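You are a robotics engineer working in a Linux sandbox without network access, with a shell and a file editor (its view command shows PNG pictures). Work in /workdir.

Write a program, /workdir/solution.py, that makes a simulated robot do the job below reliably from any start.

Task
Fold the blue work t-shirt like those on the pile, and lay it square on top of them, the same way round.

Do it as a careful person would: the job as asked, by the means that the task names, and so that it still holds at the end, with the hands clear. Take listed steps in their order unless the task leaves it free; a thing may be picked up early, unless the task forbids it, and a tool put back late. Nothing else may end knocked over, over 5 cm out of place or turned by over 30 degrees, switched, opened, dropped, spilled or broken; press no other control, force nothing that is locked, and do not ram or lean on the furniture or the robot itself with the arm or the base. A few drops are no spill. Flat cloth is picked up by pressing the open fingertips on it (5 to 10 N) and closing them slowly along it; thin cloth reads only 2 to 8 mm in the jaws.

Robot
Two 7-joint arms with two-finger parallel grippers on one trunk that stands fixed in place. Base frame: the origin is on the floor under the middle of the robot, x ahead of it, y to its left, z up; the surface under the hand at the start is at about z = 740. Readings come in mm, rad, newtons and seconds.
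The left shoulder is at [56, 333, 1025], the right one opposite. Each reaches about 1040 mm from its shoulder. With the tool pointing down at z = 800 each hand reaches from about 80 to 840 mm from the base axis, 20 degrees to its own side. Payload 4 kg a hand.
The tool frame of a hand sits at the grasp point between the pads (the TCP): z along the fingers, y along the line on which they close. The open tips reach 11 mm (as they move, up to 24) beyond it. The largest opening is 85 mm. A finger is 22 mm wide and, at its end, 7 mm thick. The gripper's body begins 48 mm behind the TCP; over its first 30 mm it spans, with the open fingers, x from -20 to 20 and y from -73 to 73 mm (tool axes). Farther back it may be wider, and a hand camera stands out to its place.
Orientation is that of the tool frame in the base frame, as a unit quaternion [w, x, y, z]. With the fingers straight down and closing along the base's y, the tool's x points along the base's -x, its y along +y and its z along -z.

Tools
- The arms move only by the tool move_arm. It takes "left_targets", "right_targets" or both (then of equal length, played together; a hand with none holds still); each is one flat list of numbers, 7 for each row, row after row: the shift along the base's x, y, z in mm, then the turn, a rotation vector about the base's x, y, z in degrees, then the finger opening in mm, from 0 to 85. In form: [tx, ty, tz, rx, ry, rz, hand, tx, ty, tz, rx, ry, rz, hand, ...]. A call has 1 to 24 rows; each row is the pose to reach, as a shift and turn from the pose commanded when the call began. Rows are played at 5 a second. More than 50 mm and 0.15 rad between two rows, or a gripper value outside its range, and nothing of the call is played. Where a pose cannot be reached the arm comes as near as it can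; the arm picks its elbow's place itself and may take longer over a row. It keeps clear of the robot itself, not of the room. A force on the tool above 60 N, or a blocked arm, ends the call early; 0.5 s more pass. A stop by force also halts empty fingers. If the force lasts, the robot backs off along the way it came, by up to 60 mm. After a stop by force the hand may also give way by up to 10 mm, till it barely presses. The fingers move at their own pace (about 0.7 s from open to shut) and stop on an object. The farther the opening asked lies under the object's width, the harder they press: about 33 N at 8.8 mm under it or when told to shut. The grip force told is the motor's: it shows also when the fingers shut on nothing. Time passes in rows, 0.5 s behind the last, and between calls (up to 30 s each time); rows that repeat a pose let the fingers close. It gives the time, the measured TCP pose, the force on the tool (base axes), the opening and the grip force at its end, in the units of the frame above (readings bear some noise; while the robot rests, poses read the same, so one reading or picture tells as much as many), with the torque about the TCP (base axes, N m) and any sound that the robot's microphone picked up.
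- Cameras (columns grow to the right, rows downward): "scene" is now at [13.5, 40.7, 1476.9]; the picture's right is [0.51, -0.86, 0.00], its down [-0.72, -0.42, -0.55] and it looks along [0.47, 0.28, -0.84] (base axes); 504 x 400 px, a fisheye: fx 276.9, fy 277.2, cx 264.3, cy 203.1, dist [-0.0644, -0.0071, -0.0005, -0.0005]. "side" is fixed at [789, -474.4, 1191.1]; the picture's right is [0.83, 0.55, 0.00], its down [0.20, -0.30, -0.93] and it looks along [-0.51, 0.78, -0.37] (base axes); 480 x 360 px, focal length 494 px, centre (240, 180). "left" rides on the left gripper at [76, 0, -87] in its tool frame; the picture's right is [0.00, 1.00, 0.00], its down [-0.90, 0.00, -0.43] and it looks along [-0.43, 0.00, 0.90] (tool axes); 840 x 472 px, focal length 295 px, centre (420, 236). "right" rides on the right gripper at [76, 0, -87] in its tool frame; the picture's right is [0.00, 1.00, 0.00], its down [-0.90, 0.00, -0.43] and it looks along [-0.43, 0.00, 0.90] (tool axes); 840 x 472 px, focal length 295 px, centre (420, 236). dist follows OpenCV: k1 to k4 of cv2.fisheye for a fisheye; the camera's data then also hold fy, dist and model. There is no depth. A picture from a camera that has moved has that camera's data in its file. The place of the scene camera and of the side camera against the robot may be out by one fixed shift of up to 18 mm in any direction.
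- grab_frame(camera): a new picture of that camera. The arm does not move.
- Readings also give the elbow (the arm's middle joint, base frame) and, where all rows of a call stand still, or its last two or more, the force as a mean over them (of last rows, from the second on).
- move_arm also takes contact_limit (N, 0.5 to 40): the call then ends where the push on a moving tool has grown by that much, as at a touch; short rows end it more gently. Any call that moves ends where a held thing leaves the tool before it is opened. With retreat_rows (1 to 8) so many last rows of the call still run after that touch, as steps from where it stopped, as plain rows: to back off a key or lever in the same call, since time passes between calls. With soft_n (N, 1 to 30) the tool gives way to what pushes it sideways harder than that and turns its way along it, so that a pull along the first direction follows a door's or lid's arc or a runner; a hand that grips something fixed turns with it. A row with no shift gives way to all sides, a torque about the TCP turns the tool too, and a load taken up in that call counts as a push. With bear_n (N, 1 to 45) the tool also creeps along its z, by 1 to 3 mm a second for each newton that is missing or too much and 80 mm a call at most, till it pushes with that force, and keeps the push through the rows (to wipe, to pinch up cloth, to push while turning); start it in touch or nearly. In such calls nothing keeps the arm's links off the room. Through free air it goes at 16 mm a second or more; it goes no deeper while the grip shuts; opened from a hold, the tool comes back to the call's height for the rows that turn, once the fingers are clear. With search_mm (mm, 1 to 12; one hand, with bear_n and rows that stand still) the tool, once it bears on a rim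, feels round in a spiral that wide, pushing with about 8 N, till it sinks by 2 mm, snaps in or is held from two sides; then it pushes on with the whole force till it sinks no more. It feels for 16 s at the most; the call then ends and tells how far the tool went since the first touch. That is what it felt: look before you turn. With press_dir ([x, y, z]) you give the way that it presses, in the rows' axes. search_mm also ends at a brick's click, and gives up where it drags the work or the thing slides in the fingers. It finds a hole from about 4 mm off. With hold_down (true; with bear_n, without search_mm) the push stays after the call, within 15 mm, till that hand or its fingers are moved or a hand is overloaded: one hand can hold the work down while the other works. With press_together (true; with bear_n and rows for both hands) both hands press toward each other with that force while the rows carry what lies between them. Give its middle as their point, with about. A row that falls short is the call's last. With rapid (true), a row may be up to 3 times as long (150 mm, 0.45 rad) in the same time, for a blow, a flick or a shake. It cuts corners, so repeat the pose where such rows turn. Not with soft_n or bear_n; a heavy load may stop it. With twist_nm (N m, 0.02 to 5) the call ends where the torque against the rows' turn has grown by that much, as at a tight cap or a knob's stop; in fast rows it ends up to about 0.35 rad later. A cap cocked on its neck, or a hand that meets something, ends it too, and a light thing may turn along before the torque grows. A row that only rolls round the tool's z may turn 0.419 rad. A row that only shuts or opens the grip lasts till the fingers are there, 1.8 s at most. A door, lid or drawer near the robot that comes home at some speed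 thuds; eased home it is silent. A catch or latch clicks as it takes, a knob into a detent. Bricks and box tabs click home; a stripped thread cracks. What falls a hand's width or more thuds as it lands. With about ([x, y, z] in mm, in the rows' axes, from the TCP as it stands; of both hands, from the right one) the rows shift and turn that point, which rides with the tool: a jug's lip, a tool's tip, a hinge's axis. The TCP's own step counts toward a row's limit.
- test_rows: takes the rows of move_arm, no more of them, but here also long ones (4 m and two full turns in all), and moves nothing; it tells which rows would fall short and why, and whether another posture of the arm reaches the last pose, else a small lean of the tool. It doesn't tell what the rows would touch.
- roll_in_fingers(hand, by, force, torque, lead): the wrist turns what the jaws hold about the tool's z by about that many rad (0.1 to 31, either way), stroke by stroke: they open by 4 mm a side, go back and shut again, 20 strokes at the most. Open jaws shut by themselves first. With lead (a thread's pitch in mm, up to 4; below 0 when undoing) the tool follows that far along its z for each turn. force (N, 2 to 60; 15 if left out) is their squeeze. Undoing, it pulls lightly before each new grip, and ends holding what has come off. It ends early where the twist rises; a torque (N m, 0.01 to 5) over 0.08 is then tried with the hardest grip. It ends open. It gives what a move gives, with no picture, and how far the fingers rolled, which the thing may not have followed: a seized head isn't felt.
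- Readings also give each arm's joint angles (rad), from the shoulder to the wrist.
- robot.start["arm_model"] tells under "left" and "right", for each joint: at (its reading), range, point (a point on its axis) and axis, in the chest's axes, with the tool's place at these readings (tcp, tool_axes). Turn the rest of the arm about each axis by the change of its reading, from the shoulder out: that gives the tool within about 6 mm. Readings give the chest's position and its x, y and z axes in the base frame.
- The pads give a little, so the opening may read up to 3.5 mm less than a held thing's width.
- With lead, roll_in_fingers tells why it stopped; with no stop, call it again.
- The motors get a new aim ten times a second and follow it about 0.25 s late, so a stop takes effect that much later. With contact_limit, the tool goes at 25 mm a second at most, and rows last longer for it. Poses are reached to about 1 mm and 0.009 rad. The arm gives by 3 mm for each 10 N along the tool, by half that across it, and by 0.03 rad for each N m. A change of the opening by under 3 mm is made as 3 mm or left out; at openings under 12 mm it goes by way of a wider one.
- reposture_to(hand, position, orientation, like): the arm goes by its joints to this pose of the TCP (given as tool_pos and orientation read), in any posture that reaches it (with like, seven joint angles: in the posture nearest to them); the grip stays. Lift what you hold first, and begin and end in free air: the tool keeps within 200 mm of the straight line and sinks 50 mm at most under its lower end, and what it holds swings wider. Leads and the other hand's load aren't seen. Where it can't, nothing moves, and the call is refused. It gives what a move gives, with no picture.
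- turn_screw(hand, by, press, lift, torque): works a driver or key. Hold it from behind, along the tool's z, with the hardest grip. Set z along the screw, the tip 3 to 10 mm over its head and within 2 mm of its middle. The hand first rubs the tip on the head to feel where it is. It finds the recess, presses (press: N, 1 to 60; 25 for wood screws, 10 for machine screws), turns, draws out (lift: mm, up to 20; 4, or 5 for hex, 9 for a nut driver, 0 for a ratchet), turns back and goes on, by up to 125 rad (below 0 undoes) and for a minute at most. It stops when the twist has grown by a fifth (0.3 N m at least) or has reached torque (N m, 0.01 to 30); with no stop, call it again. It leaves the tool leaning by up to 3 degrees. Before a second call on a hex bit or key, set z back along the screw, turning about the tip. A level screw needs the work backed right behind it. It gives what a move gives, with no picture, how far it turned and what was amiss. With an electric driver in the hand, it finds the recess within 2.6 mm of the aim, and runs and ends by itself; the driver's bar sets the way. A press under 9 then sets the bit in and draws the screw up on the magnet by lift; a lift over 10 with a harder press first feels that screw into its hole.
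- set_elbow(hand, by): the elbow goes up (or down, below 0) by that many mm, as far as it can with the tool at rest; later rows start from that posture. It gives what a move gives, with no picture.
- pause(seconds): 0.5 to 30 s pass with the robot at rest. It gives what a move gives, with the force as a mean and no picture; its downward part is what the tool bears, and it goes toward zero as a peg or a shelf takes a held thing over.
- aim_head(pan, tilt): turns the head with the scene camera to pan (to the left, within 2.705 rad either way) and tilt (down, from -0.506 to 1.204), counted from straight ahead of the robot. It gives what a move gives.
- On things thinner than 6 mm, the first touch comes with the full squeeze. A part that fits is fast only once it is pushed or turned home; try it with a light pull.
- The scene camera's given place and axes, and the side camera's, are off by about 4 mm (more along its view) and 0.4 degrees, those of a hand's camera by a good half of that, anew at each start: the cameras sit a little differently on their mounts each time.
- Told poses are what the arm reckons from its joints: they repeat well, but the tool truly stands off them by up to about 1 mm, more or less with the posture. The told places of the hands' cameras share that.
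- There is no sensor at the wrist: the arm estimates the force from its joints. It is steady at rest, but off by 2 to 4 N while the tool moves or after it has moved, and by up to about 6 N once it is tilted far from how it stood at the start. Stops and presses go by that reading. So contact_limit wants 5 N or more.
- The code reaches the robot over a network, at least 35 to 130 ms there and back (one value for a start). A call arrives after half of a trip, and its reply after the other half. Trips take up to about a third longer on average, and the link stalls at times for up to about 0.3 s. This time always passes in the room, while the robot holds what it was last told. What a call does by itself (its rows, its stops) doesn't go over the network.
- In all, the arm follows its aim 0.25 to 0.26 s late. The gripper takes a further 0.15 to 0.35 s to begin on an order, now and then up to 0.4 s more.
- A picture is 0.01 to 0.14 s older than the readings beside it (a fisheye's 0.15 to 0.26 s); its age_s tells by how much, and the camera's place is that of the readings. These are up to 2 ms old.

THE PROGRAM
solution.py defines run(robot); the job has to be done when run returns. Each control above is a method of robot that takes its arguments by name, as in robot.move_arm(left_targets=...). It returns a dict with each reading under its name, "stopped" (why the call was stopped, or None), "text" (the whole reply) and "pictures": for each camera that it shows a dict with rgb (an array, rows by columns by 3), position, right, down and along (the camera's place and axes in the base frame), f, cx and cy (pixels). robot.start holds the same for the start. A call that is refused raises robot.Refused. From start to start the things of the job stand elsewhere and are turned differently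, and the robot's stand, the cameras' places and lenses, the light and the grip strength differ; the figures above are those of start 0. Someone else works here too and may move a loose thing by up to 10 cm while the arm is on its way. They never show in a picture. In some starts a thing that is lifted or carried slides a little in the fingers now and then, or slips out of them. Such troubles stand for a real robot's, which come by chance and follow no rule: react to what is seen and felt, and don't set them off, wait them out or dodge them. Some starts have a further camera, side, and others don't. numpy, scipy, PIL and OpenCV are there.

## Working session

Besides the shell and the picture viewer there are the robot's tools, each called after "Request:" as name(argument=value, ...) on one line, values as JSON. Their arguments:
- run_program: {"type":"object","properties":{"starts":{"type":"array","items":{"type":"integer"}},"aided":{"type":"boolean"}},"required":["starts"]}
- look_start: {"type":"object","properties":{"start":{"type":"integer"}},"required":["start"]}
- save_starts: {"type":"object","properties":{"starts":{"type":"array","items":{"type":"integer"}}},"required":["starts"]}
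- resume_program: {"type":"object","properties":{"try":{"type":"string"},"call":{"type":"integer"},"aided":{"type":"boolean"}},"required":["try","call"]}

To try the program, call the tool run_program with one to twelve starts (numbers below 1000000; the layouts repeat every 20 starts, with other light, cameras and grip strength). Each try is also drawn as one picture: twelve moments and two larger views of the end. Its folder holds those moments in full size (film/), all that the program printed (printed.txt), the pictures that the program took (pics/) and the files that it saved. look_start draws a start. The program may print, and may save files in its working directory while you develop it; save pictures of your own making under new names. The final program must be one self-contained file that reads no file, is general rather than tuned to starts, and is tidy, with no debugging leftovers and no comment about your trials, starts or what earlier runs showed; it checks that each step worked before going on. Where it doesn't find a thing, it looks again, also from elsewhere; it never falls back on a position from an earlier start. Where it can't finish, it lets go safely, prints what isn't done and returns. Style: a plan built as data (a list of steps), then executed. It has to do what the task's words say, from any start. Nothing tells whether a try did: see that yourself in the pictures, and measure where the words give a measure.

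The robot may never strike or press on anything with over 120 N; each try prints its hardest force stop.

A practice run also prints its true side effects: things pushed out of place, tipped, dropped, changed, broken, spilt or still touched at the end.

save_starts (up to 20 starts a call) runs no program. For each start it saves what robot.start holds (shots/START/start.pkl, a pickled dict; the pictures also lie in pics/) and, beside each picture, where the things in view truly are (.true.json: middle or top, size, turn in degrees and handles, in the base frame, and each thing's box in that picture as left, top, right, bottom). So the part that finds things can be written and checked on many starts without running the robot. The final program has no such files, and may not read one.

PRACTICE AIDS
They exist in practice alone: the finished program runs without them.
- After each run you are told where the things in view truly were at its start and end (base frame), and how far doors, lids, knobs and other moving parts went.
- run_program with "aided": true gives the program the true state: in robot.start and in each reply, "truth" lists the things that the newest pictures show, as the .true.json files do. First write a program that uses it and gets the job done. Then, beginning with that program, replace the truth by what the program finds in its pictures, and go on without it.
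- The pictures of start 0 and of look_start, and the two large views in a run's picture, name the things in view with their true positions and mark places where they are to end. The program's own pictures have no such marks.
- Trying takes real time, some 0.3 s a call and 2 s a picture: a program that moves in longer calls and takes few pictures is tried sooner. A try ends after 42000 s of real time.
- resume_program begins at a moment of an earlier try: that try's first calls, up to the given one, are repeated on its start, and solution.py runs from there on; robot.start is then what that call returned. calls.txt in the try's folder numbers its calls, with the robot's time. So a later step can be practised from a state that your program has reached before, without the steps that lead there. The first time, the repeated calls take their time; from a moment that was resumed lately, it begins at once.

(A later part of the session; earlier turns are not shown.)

```bash
cd /workdir && cat src/dev_tail.py src/variants.py dev/build.sh dev/dry.py dev/lg.sh; ls dev runs
```

```text
# ======================= development only =======================
import time as _time, traceback as _tb
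_LOG = open("log.txt", "w")
def print(*a):
    _LOG.write(" ".join(str(np.round(x, 1).tolist() if isinstance(x, (np.ndarray, float, np.floating)) else x) for x in a) + "\n"); _LOG.flush()
class _Spy:
    def __init__(s, robot):
        s._r, s.start, s.Refused, s._n, s._t = robot, robot.start, robot.Refused, 0, _time.time()
    def __getattr__(s, name):
        def call(**kw):
            import sys
            f, names = sys._getframe(1), []
            while f and len(names) < 2:
                if f.f_code.co_name not in ("_play", "move", "<genexpr>", "call", "picture", "set_fingers", "<dictcomp>", "press", "sweep_shut"): names.append(f.f_code.co_name)
                f = f.f_back
            if names[-1] == "take_fold" and not getattr(_Spy, "aimed", 0):
                _Spy.aimed = 1; s._r.aim_head(pan=-0.65, tilt=0.6); s._n += 1
            r = getattr(s._r, name)(**kw); s._n += 1
            if name == "grab_frame":
                for t in r.get("truth", []) or []:
                    if "work" in t["name"] and r["pictures"][kw["camera"]]["along"][0] > 0 and r["pictures"][kw["camera"]]["position"][2] > 1300:
                        print("     truth", {k: np.round(v).astype(int).tolist() for k, v in t.items() if k in ("centre", "size", "own_corners", "neck", "top_z", "yaw")}, t.get("lies_open"), "pic", s._n)
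                return r
            out = f"{s._n} [{names[1] if len(names) > 1 else ''}.{names[0]}] real {_time.time() - s._t:.0f} t {r['t']:.1f} " + ("TOUCH" if "changed by" in (r["stopped"] or "") else (r["stopped"] or "")[:80])
            for h in HANDS:
                if h + "_targets" in kw or kw.get("hand") == h:
                    w, x, y, z = r[h + "_orientation"]; R = Rotation.from_quat([x, y, z, w])
                    out += f" | {h[0]} {np.round(np.array(r[h + '_tool_pos']) + R.apply([0, 0, TIP])).astype(int).tolist()} lean {np.degrees(np.arccos(min(1, -R.apply([0, 0, 1])[2]))):.0f} F {r[h + '_wrist_force']} w {r[h + '_grip_width']} g {r[h + '_finger_force']}"
                    j = r[h + "_joint angles"]
                    if max(abs(j[0]), abs(j[2]), abs(j[4]), abs(j[6]) - 0.8) > 2 or j[1] < -0.5: out += f" J {np.round(j, 1).tolist()}"
            extra = [l for l in r["text"].split("\n") if "short" in l or "sound" in l or "microphone" in l or "could not" in l]
            print(out, *(extra or ()))
            if names[0] == "carry" and kw["left_targets"][-7:] == kw["left_targets"][-14:-7]: s._r.grab_frame(camera="scene"); s._n += 1
            return r
        return call
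_run = run
def run(robot):
    p = list(robot.start["left_tool_pos"]) + list(robot.start["right_tool_pos"])
    k = min(_POSES, key=lambda k: sum(abs(a - b) for a, b in zip(_POSES[k], p)), default=None)
    globals().update(VARIANTS.get(k, {}))
    print("variant", k, VARIANTS.get(k))
    try:
        _run(_Spy(robot))
    except Exception:
        print(_tb.format_exc())
_P5 = {"left": [(100, 268, 438), (-20, 340, 590), (370, 260, 300), (410, 200, 138), (410, 200, 28)],
       "right": [(100, -152, 438), (-20, -230, 550), (390, -270, 250), (465, -275, 150), (480, -275, 80)]}
VARIANTS = {
    60: dict(FOLD=dict(op=46, out=7, tilt=10, press=7, sweep=0, half=100)),
    62: dict(FOLD=dict(op=64, out=8, tilt=10, press=8, sweep=0, half=100), OPENING=_P5),
    63: dict(FOLD=dict(op=64, out=8, tilt=0, press=12, sweep=-1, half=100)),
    64: dict(FOLD=dict(op=85, out=8, tilt=6, press=8, sweep=0, half=100), OPENING=_P5),
    65: dict(FOLD=dict(op=50, out=20, tilt=12, press=4, sweep=1, half=100)),
    68: dict(FOLD=dict(op=64, out=8, tilt=12, press=8, sweep=1, half=100), OPENING=_P5),
}
#!/bin/bash
cd /workdir/src
python3 - > /tmp/poses.py <<'X'
import pickle
exec(open('variants.py').read())
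print('_POSES =', {k: [float(x) for h in ('left', 'right') for x in pickle.load(open(f'../shots/{k}/start.pkl', 'rb'))[h + '_tool_pos']] for k in VARIANTS})
X
cat a_base.py b_vision.py c_steps.py variants.py /tmp/poses.py dev_tail.py > ../solution.py
import sys,pickle,runpy,numpy as np,json,glob,os,cv2
from scipy.spatial.transform import Rotation as Rot
OFF = {0:(0,0),1:(0,-400),2:(-50,-150),3:(0,-100),4:(-100,-100),5:(-100,-100),6:(-50,-450),7:(-50,-350),8:(0,0),9:(-100,-100),10:(0,-300),11:(0,0),12:(0,-100),13:(0,0),14:(-100,-100),15:(50,-550),16:(-100,-100),17:(0,0),18:(-100,-400),19:(-100,-450)}
def rect(x0,x1,y0,y1): return np.array([[x0,y0],[x0,y1],[x1,y1],[x1,y0]],float)
def sym(h): h=np.array(h,float); return np.vstack([h,h[::-1]*[1,-1]])
def place(p,o,a): c,s=np.cos(np.radians(a)),np.sin(np.radians(a)); return p@np.array([[c,s],[-s,c]])+o
TOP=[(-24,0),(-20,50),(0,80),(-18,95)]
class Fake:
    class Refused(Exception): pass
    def __init__(s,k):
        s.start=pickle.load(open(f'/workdir/shots/{k}/start.pkl','rb')); s.st=dict(s.start); s.st['stopped']=None; s.off=np.array(OFF[k%20],float)
        s.pile=np.array([481,-352.])+s.off; s.ptop=779; s.said=set()
        s.shirt=np.array([[445,-45],[470,-10],[450,50],[520,110],[490,150],[530,195],[570,160],[700,130],[715,0],[530,-80]],float)+s.off
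        s.o,s.a,s.len=None,0,650
    def R(s,h): q=s.st[h+'_orientation']; return Rot.from_quat(list(q[1:])+[q[0]])
    def tip(s,h): return np.array(s.st[h+'_tool_pos'])+s.R(h).apply([0,0,22])
    def step(s):
        f=sys._getframe(); names=[]
        while f: names.append(f.f_code.co_name); f=f.f_back
        return names[names.index('run')-1], names
    def say(s,*a):
        if a[:3] not in s.said: s.said.add(a[:3]); print('   ',*a)
    def move_arm(s,**kw):
        step,names=s.step(); s.st['stopped']=None; tr={}; before={h:s.tip(h) for h in('left','right')}
        for h in('left','right'):
            q0=s.R(h); p0=np.array(s.st[h+'_tool_pos'])
            if h+'_targets' not in kw: tr[h]=(p0[None],Rot.concatenate([q0])); continue
            r=np.array(kw[h+'_targets']).reshape(-1,7);assert len(r)<=24 and np.isfinite(r).all()
            a=np.vstack([np.zeros(7),r])
            assert np.linalg.norm(np.diff(a[:,:3],axis=0),axis=1).max()<=50,'step'
            R=Rot.from_rotvec(a[:,3:6],degrees=True);assert (R[1:]*R[:-1].inv()).magnitude().max()<=0.15,'turn'
            tr[h]=(p0+a[:,:3],R*q0)
            n=np.linalg.norm(p0+a[:,:3]-(R*q0).apply([0,0,310.])-[60,330 if h=='left' else -330,1025],axis=1)
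            if n.max()>722 or n.min()<262: s.say('reach',step,h,round(n.min()),round(n.max()),np.round(p0+r[-1,:3]))
            s.st[h+'_tool_pos']=list(p0+r[-1,:3]);rows=len(r)
            q=(R[-1]*q0).as_quat();s.st[h+'_orientation']=[q[3],*q[:3]]
            s.st[h+'_grip_width']=max(r[-1,6],3);s.st[h+'_finger_force']=30
            if 'press' in names:
                lean=np.degrees(np.arccos(min(1,-s.R(h).apply([0,0,1])[2])))
                if lean>24: s.say('lean',step,h,round(lean))
            if 'contact_limit' in kw:
                t=s.tip(h); z=s.ptop if (np.abs(t[:2]-s.pile)<[180,138]).all() else (729 if r[-1,6]>80 else 741)
                if t[2]<z:
                    s.st[h+'_tool_pos'][2]+=z-t[2]; s.st['stopped']='changed by'
                    lean=np.degrees(np.arccos(min(1,-s.R(h).apply([0,0,1])[2])))
                    if lean>24: s.say('lean',step,h,round(lean))
        pts=np.array([[0,0,0],[0,0,-80],[0,0,-160],[0,0,-240],[0,0,-310],[76,0,-87.]])
        P={h:np.stack([tr[h][0]+tr[h][1].apply(p) for p in pts],1) for h in tr}
        d=np.linalg.norm(P['left'][:,:,None]-P['right'][:,None],axis=-1).min()
        if d<135: s.say('close',step,'',round(d))
        for h in P:
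            q=P[h]-[*s.off,0]
            if ((q[...,0]>795-35+0.3*(q[...,2]-740))&(q[...,1]>312-50)&(q[...,2]<1040)).any(): s.say('stand',step,h)
        s.st['t']+=rows*0.2+0.6
        mid=(s.tip('left')+s.tip('right'))[:2]/2
        if step=='open_by_sleeves' and 'release' in names: s.shirt=place(sym([(0,0),(0,290),(-60,290),(-80,235),(-340,220),(-340,0)]),s.off+[700,122],3)
        if step=='lay_face_down' and 'carry' in names and s.tip('left')[2]>1400: s.a=np.degrees(np.arctan2(*(s.tip('left')-s.tip('right'))[1::-1]))-90; s.o=mid
        if step=='lay_face_down' and 'carry' in names and s.tip('left')[2]<800:
            s.len=np.linalg.norm(s.o-mid)+15; s.half=TOP+[(-80,230),(-150,285),(-280,260),(-285,235),(-999,225),(-999,0)]; s.say('landing','','',np.round(s.o-s.off),round(s.a),round(s.len))
        if step=='fold_sleeves' and 'release' in names: s.half=TOP+[(-40,138),(-250,142),(-999,225),(-999,0)]
        if step=='stretch_out' and 'slide' in names and s.len<640: s.o=place(np.array([[650-s.len,0]]),s.o,s.a)[0]; s.len=650
        if step=='fold_corners' and 'release' in names: s.half=TOP+[(-40,138),(-250,142),(-400,175),(-999,130),(-999,0)]
        if step=='straighten_sides' and 'release' in names: s.half=TOP+[(-40,138),(-250,142),(-999,130),(-999,0)]
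        if step=='fold_in_half' and 'release' in names and s.len>400: s.half=TOP+[(-40,138),(-999,140),(-999,0)]; s.len=370; s.o=place(np.array([[100.,0]]),mid,s.a)[0]
        if step.startswith('turn_') and 'slide' in names and 'bear_n' in kw and 'press' not in names: s.a=-90 if s.a>-45 else -180; s.o=place(np.array([[195.,0]]),mid,s.a)[0]
        if step=='lay_on_pile' and 'carry' in names and np.abs(mid-s.pile)[1]<50: s.o=None; s.shirt=None; s.ptop=799
        for h in tr:
            if h+'_targets' in kw and 'take_fold' in names and kw[h+'_targets'][-1]==0: s.st[h+'_grip_width']=8
        if 'push_pile' in names and 'contact_limit' not in kw and s.tip('right')[2]<745 and before['right'][2]<745:
            y=s.tip('right')[1]; s.pile[1]=max(s.pile[1],y+149) if before['right'][1]<s.pile[1] else min(s.pile[1],y-149); s.say('pile',step,'',np.round(s.pile-s.off))
        if s.o is not None and hasattr(s,'half'): s.shirt=place(np.maximum(sym(s.half),[-s.len,-999]),s.o,s.a)
        return dict(s.st)
    def reposture_to(s,hand,position,orientation,like=None):
        s.st[hand+'_tool_pos']=position;s.st[hand+'_orientation']=orientation;s.st[hand+'_joint angles']=like;return dict(s.st)
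    def aim_head(s,**kw): return dict(s.st)
    def grab_frame(s,camera):
        if camera=='scene': return {'truth':[{'name':'work','own_corners':[[680+s.off[0],s.off[1]+40,742]]*4}],'pictures':{'scene':dict(along=[0,0,0])}}
        R=s.R(camera); c=dict(position=np.array(s.st[camera+'_tool_pos'])+R.apply([76,0,-87]),right=R.apply([0,1,0]),down=R.apply([-.903,0,-.43]),along=R.apply([-.43,0,.903]),f=295,cx=420,cy=236)
        u,v=np.meshgrid((np.arange(840)-420)/295,(np.arange(472)-236)/295); d=c['along']+u[...,None]*c['right']+v[...,None]*c['down']
        im=np.full((472,840,3),130,np.uint8); o=s.off
        pile=place(sym(TOP+[(-40,138),(-360,138),(-360,0)]),s.pile+[180,0],0)
        for poly,z,col in ((rect(300,990,-510,730)+o,740,(205,175,125)),(rect(795,990,312,730)+o,740,(220,220,220)),(rect(330,680,457,720)+o,740,(120,120,130)),(s.shirt,744,(50,80,150)),(pile,s.ptop-10,(50,80,150)),(rect(-25,15,-85,85)+s.pile,s.ptop,(230,230,230))):
            if poly is None: continue
            m=cv2.fillPoly(np.zeros((2400,1200),np.uint8),[np.int32(poly+[0,1400])],1)
            t=(z-c['position'][2])/np.minimum(d[...,2],-1e-3); P=c['position'][:2]+t[...,None]*d[...,:2]+[0,1400]
            im[cv2.remap(m,np.float32(P[...,0]),np.float32(P[...,1]),cv2.INTER_NEAREST)>0]=col
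        return {'pictures':{camera:dict(c,rgb=im)}}
    def __getattr__(s,n): raise AttributeError(n)
os.makedirs('/tmp/dry',exist_ok=True);os.chdir('/tmp/dry')
for k in sys.argv[1:]:
    print('layout',k); f=Fake(int(k));runpy.run_path('/workdir/solution.py')['run'](f);print('   t',round(f.st['t']),flush=True); os.system('grep -A22 Traceback log.txt; grep -E "trouble|done" log.txt')
#!/bin/bash
r=$1; shift
for k in "$@"; do echo "== $k"; sed -E 's/real [0-9]+ //; s/F \[[^]]*\] //g' /workdir/runs/${r}_start$k/log.txt | grep -vE "take_pictures|\.release\]|set_down\] " | sed -E "s/'own_corners'/oc/; s/'//g" | cut -c1-230; done
dev:
build.sh
dry.py
e1.py
e10.py
e11.py
e2.py
e3.py
e4.py
e5.py
e6.py
e7.py
e8.py
e9.py
ends.py
geo.py
lg.sh
lib0.py
lib1.py
lib2.py
lib3.py
looks.py
mk.sh
mont.py
o1.py
prof.py
room.py
seq.py
spine.py
stages.py
views.py
vt.py

runs:
002_start0
003_start0
003_start12
003_start17
003_start3
004_start0
004_start11
004_start12
004_start13
004_start17
004_start3
004_start4
004_start8
005_start0
005_start11
005_start12
005_start13
005_start17
005_start8
006_start0
006_start11
006_start12
006_start13
006_start17
006_start8
007_start0
007_start10
007_start11
007_start12
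007_start13
007_start17
007_start2
007_start3
007_start4
007_start5
007_start8
007_start9
008_start12
009_start4
010_start4
011_start4
012_start4
013_start10
013_start15
013_start6
014_start0
014_start10
014_start12
014_start13
014_start4
014_start6
015_start4
016_start0
016_start1
016_start10
016_start11
016_start2
016_start3
016_start4
016_start5
016_start6
016_start7
016_start8
016_start9
017_start21
017_start22
017_start25
017_start27
017_start28
017_start29
017_start31
017_start35
017_start36
017_start37
017_start38
017_start39
018_start40
018_start41
018_start42
018_start44
018_start52
018_start59
020_start60
020_start62
020_start63
020_start64
020_start65
020_start68
021_start42
022_start44
023_start60
023_start62
023_start63
023_start64
023_start65
023_start68
```

```bash
cd /workdir && PAD=1 python3 dev/looks.py 023 6 300 60 62 && bash dev/lg.sh 023 60 62 | cut -c1-200 | head -150
```

```text
== 60
variant 60 {FOLD: {op: 46, out: 7, tilt: 10, press: 7, sweep: 0, half: 100}}
step: find the pile, the shirt and the free table
1 [survey.unwind] t 5.9  | l [389, 606, 1100] lean 0 w 85.2 g 0.1
2 [survey.unwind] t 16.5  | r [377, 55, 1203] lean 10 w 85.2 g 0.1
     truth {centre: [571, 43, 777], top_z: 848, oc: [[466, 22, 742], [571, 77, 742], [502, 172, 741], [513, -3, 741]], neck: [696, 123, 742]} 0.1 pic 6
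7 [survey.feel_height] t 24.2  | r [458, -353, 842] lean 0 w 36.3 g 0.1
8 [feel_height.touch_down] t 27.7 TOUCH | r [458, -353, 780] lean 0 w 36.3 g 0.0
9 [survey.feel_height] t 28.9  | r [459, -353, 778] lean 0 w 36.3 g 0.4
     truth {centre: [571, 43, 777], top_z: 848, oc: [[466, 22, 742], [571, 77, 742], [502, 172, 741], [513, -3, 741]], neck: [696, 123, 742]} 0.1 pic 13
     truth {centre: [571, 43, 777], top_z: 848, oc: [[466, 22, 742], [571, 77, 742], [502, 172, 741], [513, -3, 741]], neck: [696, 123, 742]} 0.1 pic 17
18 [survey.feel_height] t 44.1  | r [444, 310, 771] lean 9 w 36.9 g 0.0
19 [feel_height.touch_down] t 46.2 TOUCH | r [444, 310, 745] lean 9 w 36.9 g 0.2
20 [survey.feel_height] t 47.5  | r [444, 311, 745] lean 9 w 37.2 g 1.2
     truth {centre: [571, 43, 777], top_z: 848, oc: [[466, 22, 742], [571, 77, 742], [502, 172, 741], [513, -3, 741]], neck: [696, 123, 742]} 0.1 pic 24
step: open the shirt by its sleeves
30 [open_by_sleeves.pinch] t 64.6  | l [519, 163, 744] lean 0 w 3.9 g 20.4 | r [462, -33, 744] lean 1 w 3.6 g 20.7
31 [run.open_by_sleeves] t 69.3  | l [315, 475, 1331] lean 26 w 3.9 g 20.1 | r [315, -98, 1290] lean 18 w 3.6 g 20.2
32 [run.open_by_sleeves] t 73.5  | l [686, 343, 770] lean 1 w 3.9 g 20.2 | r [751, -133, 822] lean 6 w 3.6 g 20.2
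     truth {centre: [666, 103, 755], top_z: 806, oc: [[472, -119, 742], [412, 330, 745], [667, 357, 766], [725, -151, 741]], neck: [749, 152, 742]} 0.5 pic 38
step: lay it out face down
44 [lay_face_down.pinch] t 101.1  | l [432, 308, 745] lean 0 w 2.4 g 17.7 | r [486, -100, 745] lean 0 w 6.3 g 2.3
45 [lay_face_down.carry] t 106.7  | l [967, 209, 1427] lean 93 w 2.1 g 16.8 | r [935, -201, 1426] lean 86 w 3.9 g 27.1
47 [lay_face_down.carry] t 108.3  | l [967, 210, 1427] lean 93 w 2.1 g 17.4 | r [935, -201, 1426] lean 86 w 3.9 g 27.2
49 [lay_face_down.carry] t 114.0  | l [392, 256, 807] lean 0 w 2.1 g 16.7 | r [359, -156, 807] lean 0 w 3.6 g 26.9
50 [lay_face_down.carry] t 115.0  | l [342, 259, 757] lean 0 w 2.1 g 16.9 | r [310, -152, 757] lean 0 w 3.6 g 26.8
     truth {centre: [663, 22, 746], top_z: 771, oc: [[298, -172, 743], [321, 280, 745], [856, 231, 741], [825, -206, 741]], neck: [958, 2, 742]} 0.9 pic 56
step: fold in the sleeves
62 [fold_in.pinch] t 142.4  | l [843, 248, 748] lean 14 w 6.0 g 7.4 | r [776, -235, 745] lean 3 w 8.7 g 7.7
63 [fold_in.fold_over] t 145.4  | l [820, 59, 758] lean 20 w 4.5 g 27.2
66 [fold_in.fold_over] t 151.4  | r [792, -71, 759] lean 14 w 8.4 g 6.8
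     truth {centre: [671, 16, 750], top_z: 794, oc: [[329, -196, 753], [346, 268, 754], [838, 66, 751], [840, -79, 758]], neck: [960, 0, 742]} 0.6 pic 72
step: stretch it out
step: fold in the corners of the hem
78 [fold_in.pinch] t 176.6  | l [368, 247, 744] lean 0 w 8.7 g 3.1 | r [344, -171, 744] lean 0 w 2.7 g 23.3
79 [fold_in.fold_over] t 178.9  | l [356, 103, 763] lean 0 w 3.9 g 23.0
82 [fold_in.fold_over] t 186.4  | r [356, -28, 763] lean 1 w 2.7 g 23.1
     truth {centre: [669, 14, 751], top_z: 795, oc: [[335, -36, 762], [336, 59, 759], [837, 67, 751], [838, -80, 758]], neck: [960, 0, 742]} 0.5 pic 88
step: straighten the sides
93 [straighten_sides.pinch] t 211.3  | l [662, 146, 746] lean 0 w 8.7 g 4.8
94 [straighten_sides.fold_over] t 213.2  | l [658, 106, 760] lean 0 w 4.5 g 23.8
     truth {centre: [668, 12, 751], top_z: 795, oc: [[335, -36, 762], [342, 53, 749], [835, 67, 751], [838, -79, 758]], neck: [960, 1, 742]} 0.5 pic 100
step: fold it in half
106 [fold_in_half.pinch] t 241.1  | l [347, 137, 746] lean 0 w 3.6 g 26.3 | r [345, -75, 746] lean 1 w 7.5 g 3.0
107 [run.fold_in_half] t 242.6  | l [245, 144, 756] lean 5 w 3.6 g 26.5 | r [245, -69, 756] lean 0 w 3.6 g 22.9
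108 [fold_in_half.fold_over] t 247.7  | l [765, 107, 767] lean 7 w 3.6 g 26.9 | r [737, -104, 768] lean 3 w 3.6 g 23.4
     truth {centre: [684, 17, 754], top_z: 789, oc: [[753, -63, 767], [758, 86, 761], [757, 77, 750], [761, -58, 760]], neck: [884, 15, 742]} 0.3 pic 114
step: turn it round on the table
120 [turn_round.slide] t 271.4  | l [637, 171, 750] lean 0 w 39.6 g 0.1 | r [457, -41, 748] lean 0 w 39.9 g 1.5
121 [turn_round.slide] t 272.6  | l [636, 169, 838] lean 0 w 39.6 g 0.2 | r [455, -40, 835] lean 0 w 39.6 g 0.1
     truth {centre: [546, 74, 753], top_z: 787, oc: [[472, -2, 765], [624, 10, 761], [615, 10, 750], [475, -6, 756]], neck: [565, -124, 742]} 0.3 pic 125
131 [turn_round.slide] t 290.6  | l [583, 146, 749] lean 0 w 39.9 g 0.6 | r [374, -36, 752] lean 0 w 39.9 g 1.2
132 [turn_round.slide] t 291.6  | l [582, 146, 836] lean 1 w 39.6 g 0.1 | r [371, -36, 840] lean 0 w 39.6 g 0.1
     truth {centre: [486, 59, 752], top_z: 787, oc: [[408, 127, 765], [422, -18, 760], [423, -9, 750], [403, 122, 756]], neck: [286, 24, 740]} 0.3 pic 136
step: bring the pile within reach
step: lay the shirt on the pile
pack [463.4, 56.5] -175.4 395.0 282.0
143 [lay_on_pile.take_fold] t 311.0  | l [635, 168, 751] lean 10 w 8.1 g 24.0 | r [637, -28, 752] lean 10 w 8.1 g 23.8
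144 [lay_on_pile.carry] t 316.6  | l [678, -242, 1188] lean 50 w 6.9 g 20.7 | r [684, -449, 1187] lean 22 w 7.5 g 21.5
145 [lay_on_pile.carry] t 318.8  | l [689, -242, 1178] lean 50 w 6.9 g 21.4 | r [694, -449, 1176] lean 22 w 7.5 g 21.8
147 [lay_on_pile.carry] t 323.1  | l [295, -252, 793] lean 0 w 6.9 g 21.8 | r [300, -459, 791] lean 1 w 8.1 g 23.1
     truth {centre: [448, -362, 791], top_z: 825, oc: [[495, -250, 784], [524, -422, 786], [545, -457, 792], [555, -280, 782]], neck: [671, -379, 778]} 0.4 pic 153
step: put the pile back in its place
done
== 62
variant 62 {FOLD: {op: 64, out: 8, tilt: 10, press: 8, sweep: 0, half: 100}, OPENING: {left: [(100, 268, 438), (-20, 340, 590), (370, 260, 300), (410, 200, 138), (410, 200, 28)], right: [(100, -152, 4
step: find the pile, the shirt and the free table
1 [survey.unwind] t 5.9  | l [389, 606, 1100] lean 0 w 85.1 g 0.0
2 [survey.unwind] t 16.0  | r [377, -49, 1203] lean 10 w 85.1 g 0.2
     truth {centre: [539, -83, 777], top_z: 848, oc: [[453, -147, 742], [525, -53, 742], [421, 4, 741], [506, -150, 741]], neck: [617, 43, 742]} 0.1 pic 6
7 [survey.feel_height] t 22.9  | r [411, -498, 842] lean 0 w 35.9 g 0.1
8 [feel_height.touch_down] t 26.6 TOUCH | r [411, -498, 778] lean 0 w 35.9 g 0.4
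9 [survey.feel_height] t 27.7  | r [412, -498, 777] lean 0 w 35.9 g 0.2
     truth {centre: [539, -83, 777], top_z: 848, oc: [[453, -147, 742], [525, -53, 742], [421, 4, 741], [506, -150, 741]], neck: [617, 43, 742]} 0.1 pic 13
     truth {centre: [539, -83, 777], top_z: 848, oc: [[453, -147, 742], [525, -53, 742], [421, 4, 741], [506, -150, 741]], neck: [617, 43, 742]} 0.1 pic 17
18 [survey.feel_height] t 42.0  | r [490, 169, 771] lean 0 w 36.3 g 0.1
19 [feel_height.touch_down] t 44.2 TOUCH | r [489, 169, 741] lean 0 w 36.3 g 0.0
20 [survey.feel_height] t 45.4  | r [490, 169, 741] lean 0 w 36.3 g 0.0
     truth {centre: [539, -83, 777], top_z: 848, oc: [[453, -147, 742], [525, -53, 742], [421, 4, 741], [506, -150, 741]], neck: [617, 43, 742]} 0.1 pic 24
step: open the shirt by its sleeves
30 [open_by_sleeves.pinch] t 67.0  | l [447, 5, 746] lean 0 w 6.3 g 3.3 | r [479, -200, 747] lean 0 w 5.9 g 2.9
31 [run.open_by_sleeves] t 71.4  | l [233, 311, 1328] lean 33 w 4.1 g 23.5 J [0.1, -0.6, 0.0, 1.3, -0.0, 1.8, -0.1] | r [233, -260, 1288] lean 25 w 3.3 g 24.1
32 [run.open_by_sleeves] t 76.0  | l [663, 171, 765] lean 0 w 4.1 g 23.8 | r [733, -306, 818] lean 0 w 3.3 g 23.9
     truth {centre: [645, -60, 754], top_z: 798, oc: [[401, -267, 742], [375, 180, 751], [642, 183, 744], [711, -345, 741]], neck: [709, -1, 742]} 0.6 pic 38
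step: lay it out face down
44 [lay_face_down.pinch] t 97.9  | l [401, 163, 745] lean 1 w 1.9 g 22.2 | r [421, -249, 744] lean 1 w 3.7 g 23.5
45 [lay_face_down.carry] t 103.4  | l [923, 62, 1425] lean 90 w 1.5 g 22.6 | r [893, -350, 1423] lean 77 w 3.3 g 24.1
47 [lay_face_down.carry] t 104.9  | l [923, 62, 1424] lean 90 w 1.5 g 21.6 | r [894, -349, 1423] lean 76 w 3.3 g 24.4
49 [lay_face_down.carry] t 111.2  | l [349, 102, 805] lean 0 w 1.5 g 21.9 | r [320, -309, 804] lean 4 w 3.3 g 23.5
50 [lay_face_down.carry] t 112.2  | l [298, 106, 754] lean 0 w 1.5 g 21.5 | r [269, -305, 753] lean 15 w 3.3 g 24.0
     truth {centre: [615, -127, 745], top_z: 766, oc: [[246, -319, 741], [304, 110, 743], [792, 85, 741], [769, -346, 741]], neck: [916, -138, 742]} 0.9 pic 56
step: fold in the sleeves
62 [fold_in.pinch] t 138.9  | l [797, 105, 749] lean 11 w 7.0 g 5.3 | r [768, -379, 746] lean 1 w 5.5 g 16.3
63 [fold_in.fold_over] t 141.1  | l [787, -53, 758] lean 22 w 4.4 g 23.8
66 [fold_in.fold_over] t 148.2  | r [777, -183, 757] lean 6 w 5.2 g 16.6
     truth {centre: [624, -119, 749], top_z: 787, oc: [[272, -346, 746], [314, 115, 748], [796, -27, 753], [802, -205, 756]], neck: [924, -134, 742]} 0.6 pic 72
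step: stretch it out
step: fold in the corners of the hem
78 [fold_in.pinch] t 172.9  | l [340, 93, 746] lean 0 w 6.7 g 4.0 | r [291, -311, 745] lean 8 w 7.0 g 4.0
79 [fold_in.fold_over] t 175.6  | l [335, -37, 759] lean 0 w 4.1 g 24.2
82 [fold_in.fold_over] t 181.3  | r [295, -177, 759] lean 2 w 3.7 g 24.1
     truth {centre: [623, -119, 750], top_z: 787, oc: [[268, -192, 760], [319, -31, 778], [795, -27, 753], [800, -206, 757]], neck: [925, -134, 742]} 0.5 pic 88
step: straighten the sides
93 [straighten_sides.pinch] t 200.5  | l [703, 13, 750] lean 2 w 6.7 g 20.4
94 [straighten_sides.fold_over] t 201.9  | l [700, -19, 755] lean 5 w 6.3 g 20.7
     truth {centre: [623, -121, 750], top_z: 789, oc: [[268, -189, 760], [324, -29, 779], [790, -30, 753], [800, -206, 757]], neck: [923, -131, 742]} 0.5 pic 100
105 [straighten_sides.pinch] t 222.0  | r [651, -248, 746] lean 0 w 4.4 g 15.1
106 [straighten_sides.fold_over] t 224.1  | r [653, -209, 757] lean 0 w 4.4 g 14.1
     truth {centre: [623, -118, 750], top_z: 790, oc: [[277, -187, 764], [324, -29, 779], [790, -30, 753], [792, -205, 757]], neck: [919, -136, 742]} 0.5 pic 112
step: fold it in half
118 [fold_in_half.pinch] t 249.7  | l [328, 2, 747] lean 1 w 5.9 g 2.8 | r [299, -196, 747] lean 1 w 8.1 g 4.9
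119 [run.fold_in_half] t 252.2  | l [256, 5, 753] lean 0 w 3.3 g 24.3 | r [229, -191, 754] lean 13 w 4.1 g 23.2
120 [fold_in_half.fold_over] t 257.6  | l [765, -28, 765] lean 17 w 3.3 g 24.0 | r [769, -225, 767] lean 4 w 4.1 g 23.4
     truth {centre: [676, -124, 754], top_z: 790, oc: [[804, -219, 759], [798, -48, 759], [736, -31, 752], [742, -206, 756]], neck: [868, -134, 742]} 0.3 pic 126
step: turn it round on the table
132 [turn_round.slide] t 280.1  | l [595, 17, 750] lean 0 w 40.3 g 0.2 | r [414, -196, 749] lean 0 w 40.7 g 0.8
133 [turn_round.slide] t 281.8  | l [593, 17, 838] lean 0 w 40.0 g 0.1 | r [416, -193, 838] lean 0 w 40.3 g 0.0
     truth {centre: [500, -75, 753], top_z: 791, oc: [[419, -217, 755], [592, -185, 760], [603, -124, 751], [424, -149, 754]], neck: [512, -267, 742]} 0.3 pic 137
143 [turn_round.slide] t 300.0  | l [538, -9, 751] lean 0 w 40.0 g 0.9 | r [330, -189, 751] lean 0 w 40.3 g 0.2
144 [turn_round.slide] t 301.7  | l [538, -8, 839] lean 0 w 40.0 g 0.0 | r [329, -190, 839] lean 0 w 40.0 g 0.1
     truth {centre: [440, -94, 753], top_z: 791, oc: [[304, -18, 754], [325, -184, 762], [381, -201, 752], [370, -19, 753]], neck: [249, -107, 742]} 0.3 pic 148
step: bring the pile within reach
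step: lay the shirt on the pile
pack [426.3, -92.9] -177.3 377.0 294.0
155 [lay_on_pile.take_fold] t 320.3  | l [584, 14, 752] lean 10 w 8.9 g 19.0 | r [584, -185, 749] lean 11 w 8.1 g 18.7
156 [lay_on_pile.carry] t 326.5  | l [632, -395, 1168] lean 62 w 8.1 g 16.2 | r [634, -602, 1171] lean 20 w 7.0 g 16.9
157 [lay_on_pile.carry] t 328.6  | l [642, -396, 1159] lean 62 w 8.1 g 16.8 | r [644, -602, 1160] lean 20 w 7.0 g 16.6
159 [lay_on_pile.carry] t 332.8  | l [270, -399, 796] lean 11 w 8.9 g 18.0 | r [269, -605, 792] lean 1 w 8.1 g 19.3
     truth {centre: [413, -505, 793], top_z: 818, oc: [[537, -409, 793], [498, -590, 783], [504, -619, 780], [503, -416, 800]], neck: [620, -504, 778]} 0.3 pic 165
step: put the pile back in its place
done
```

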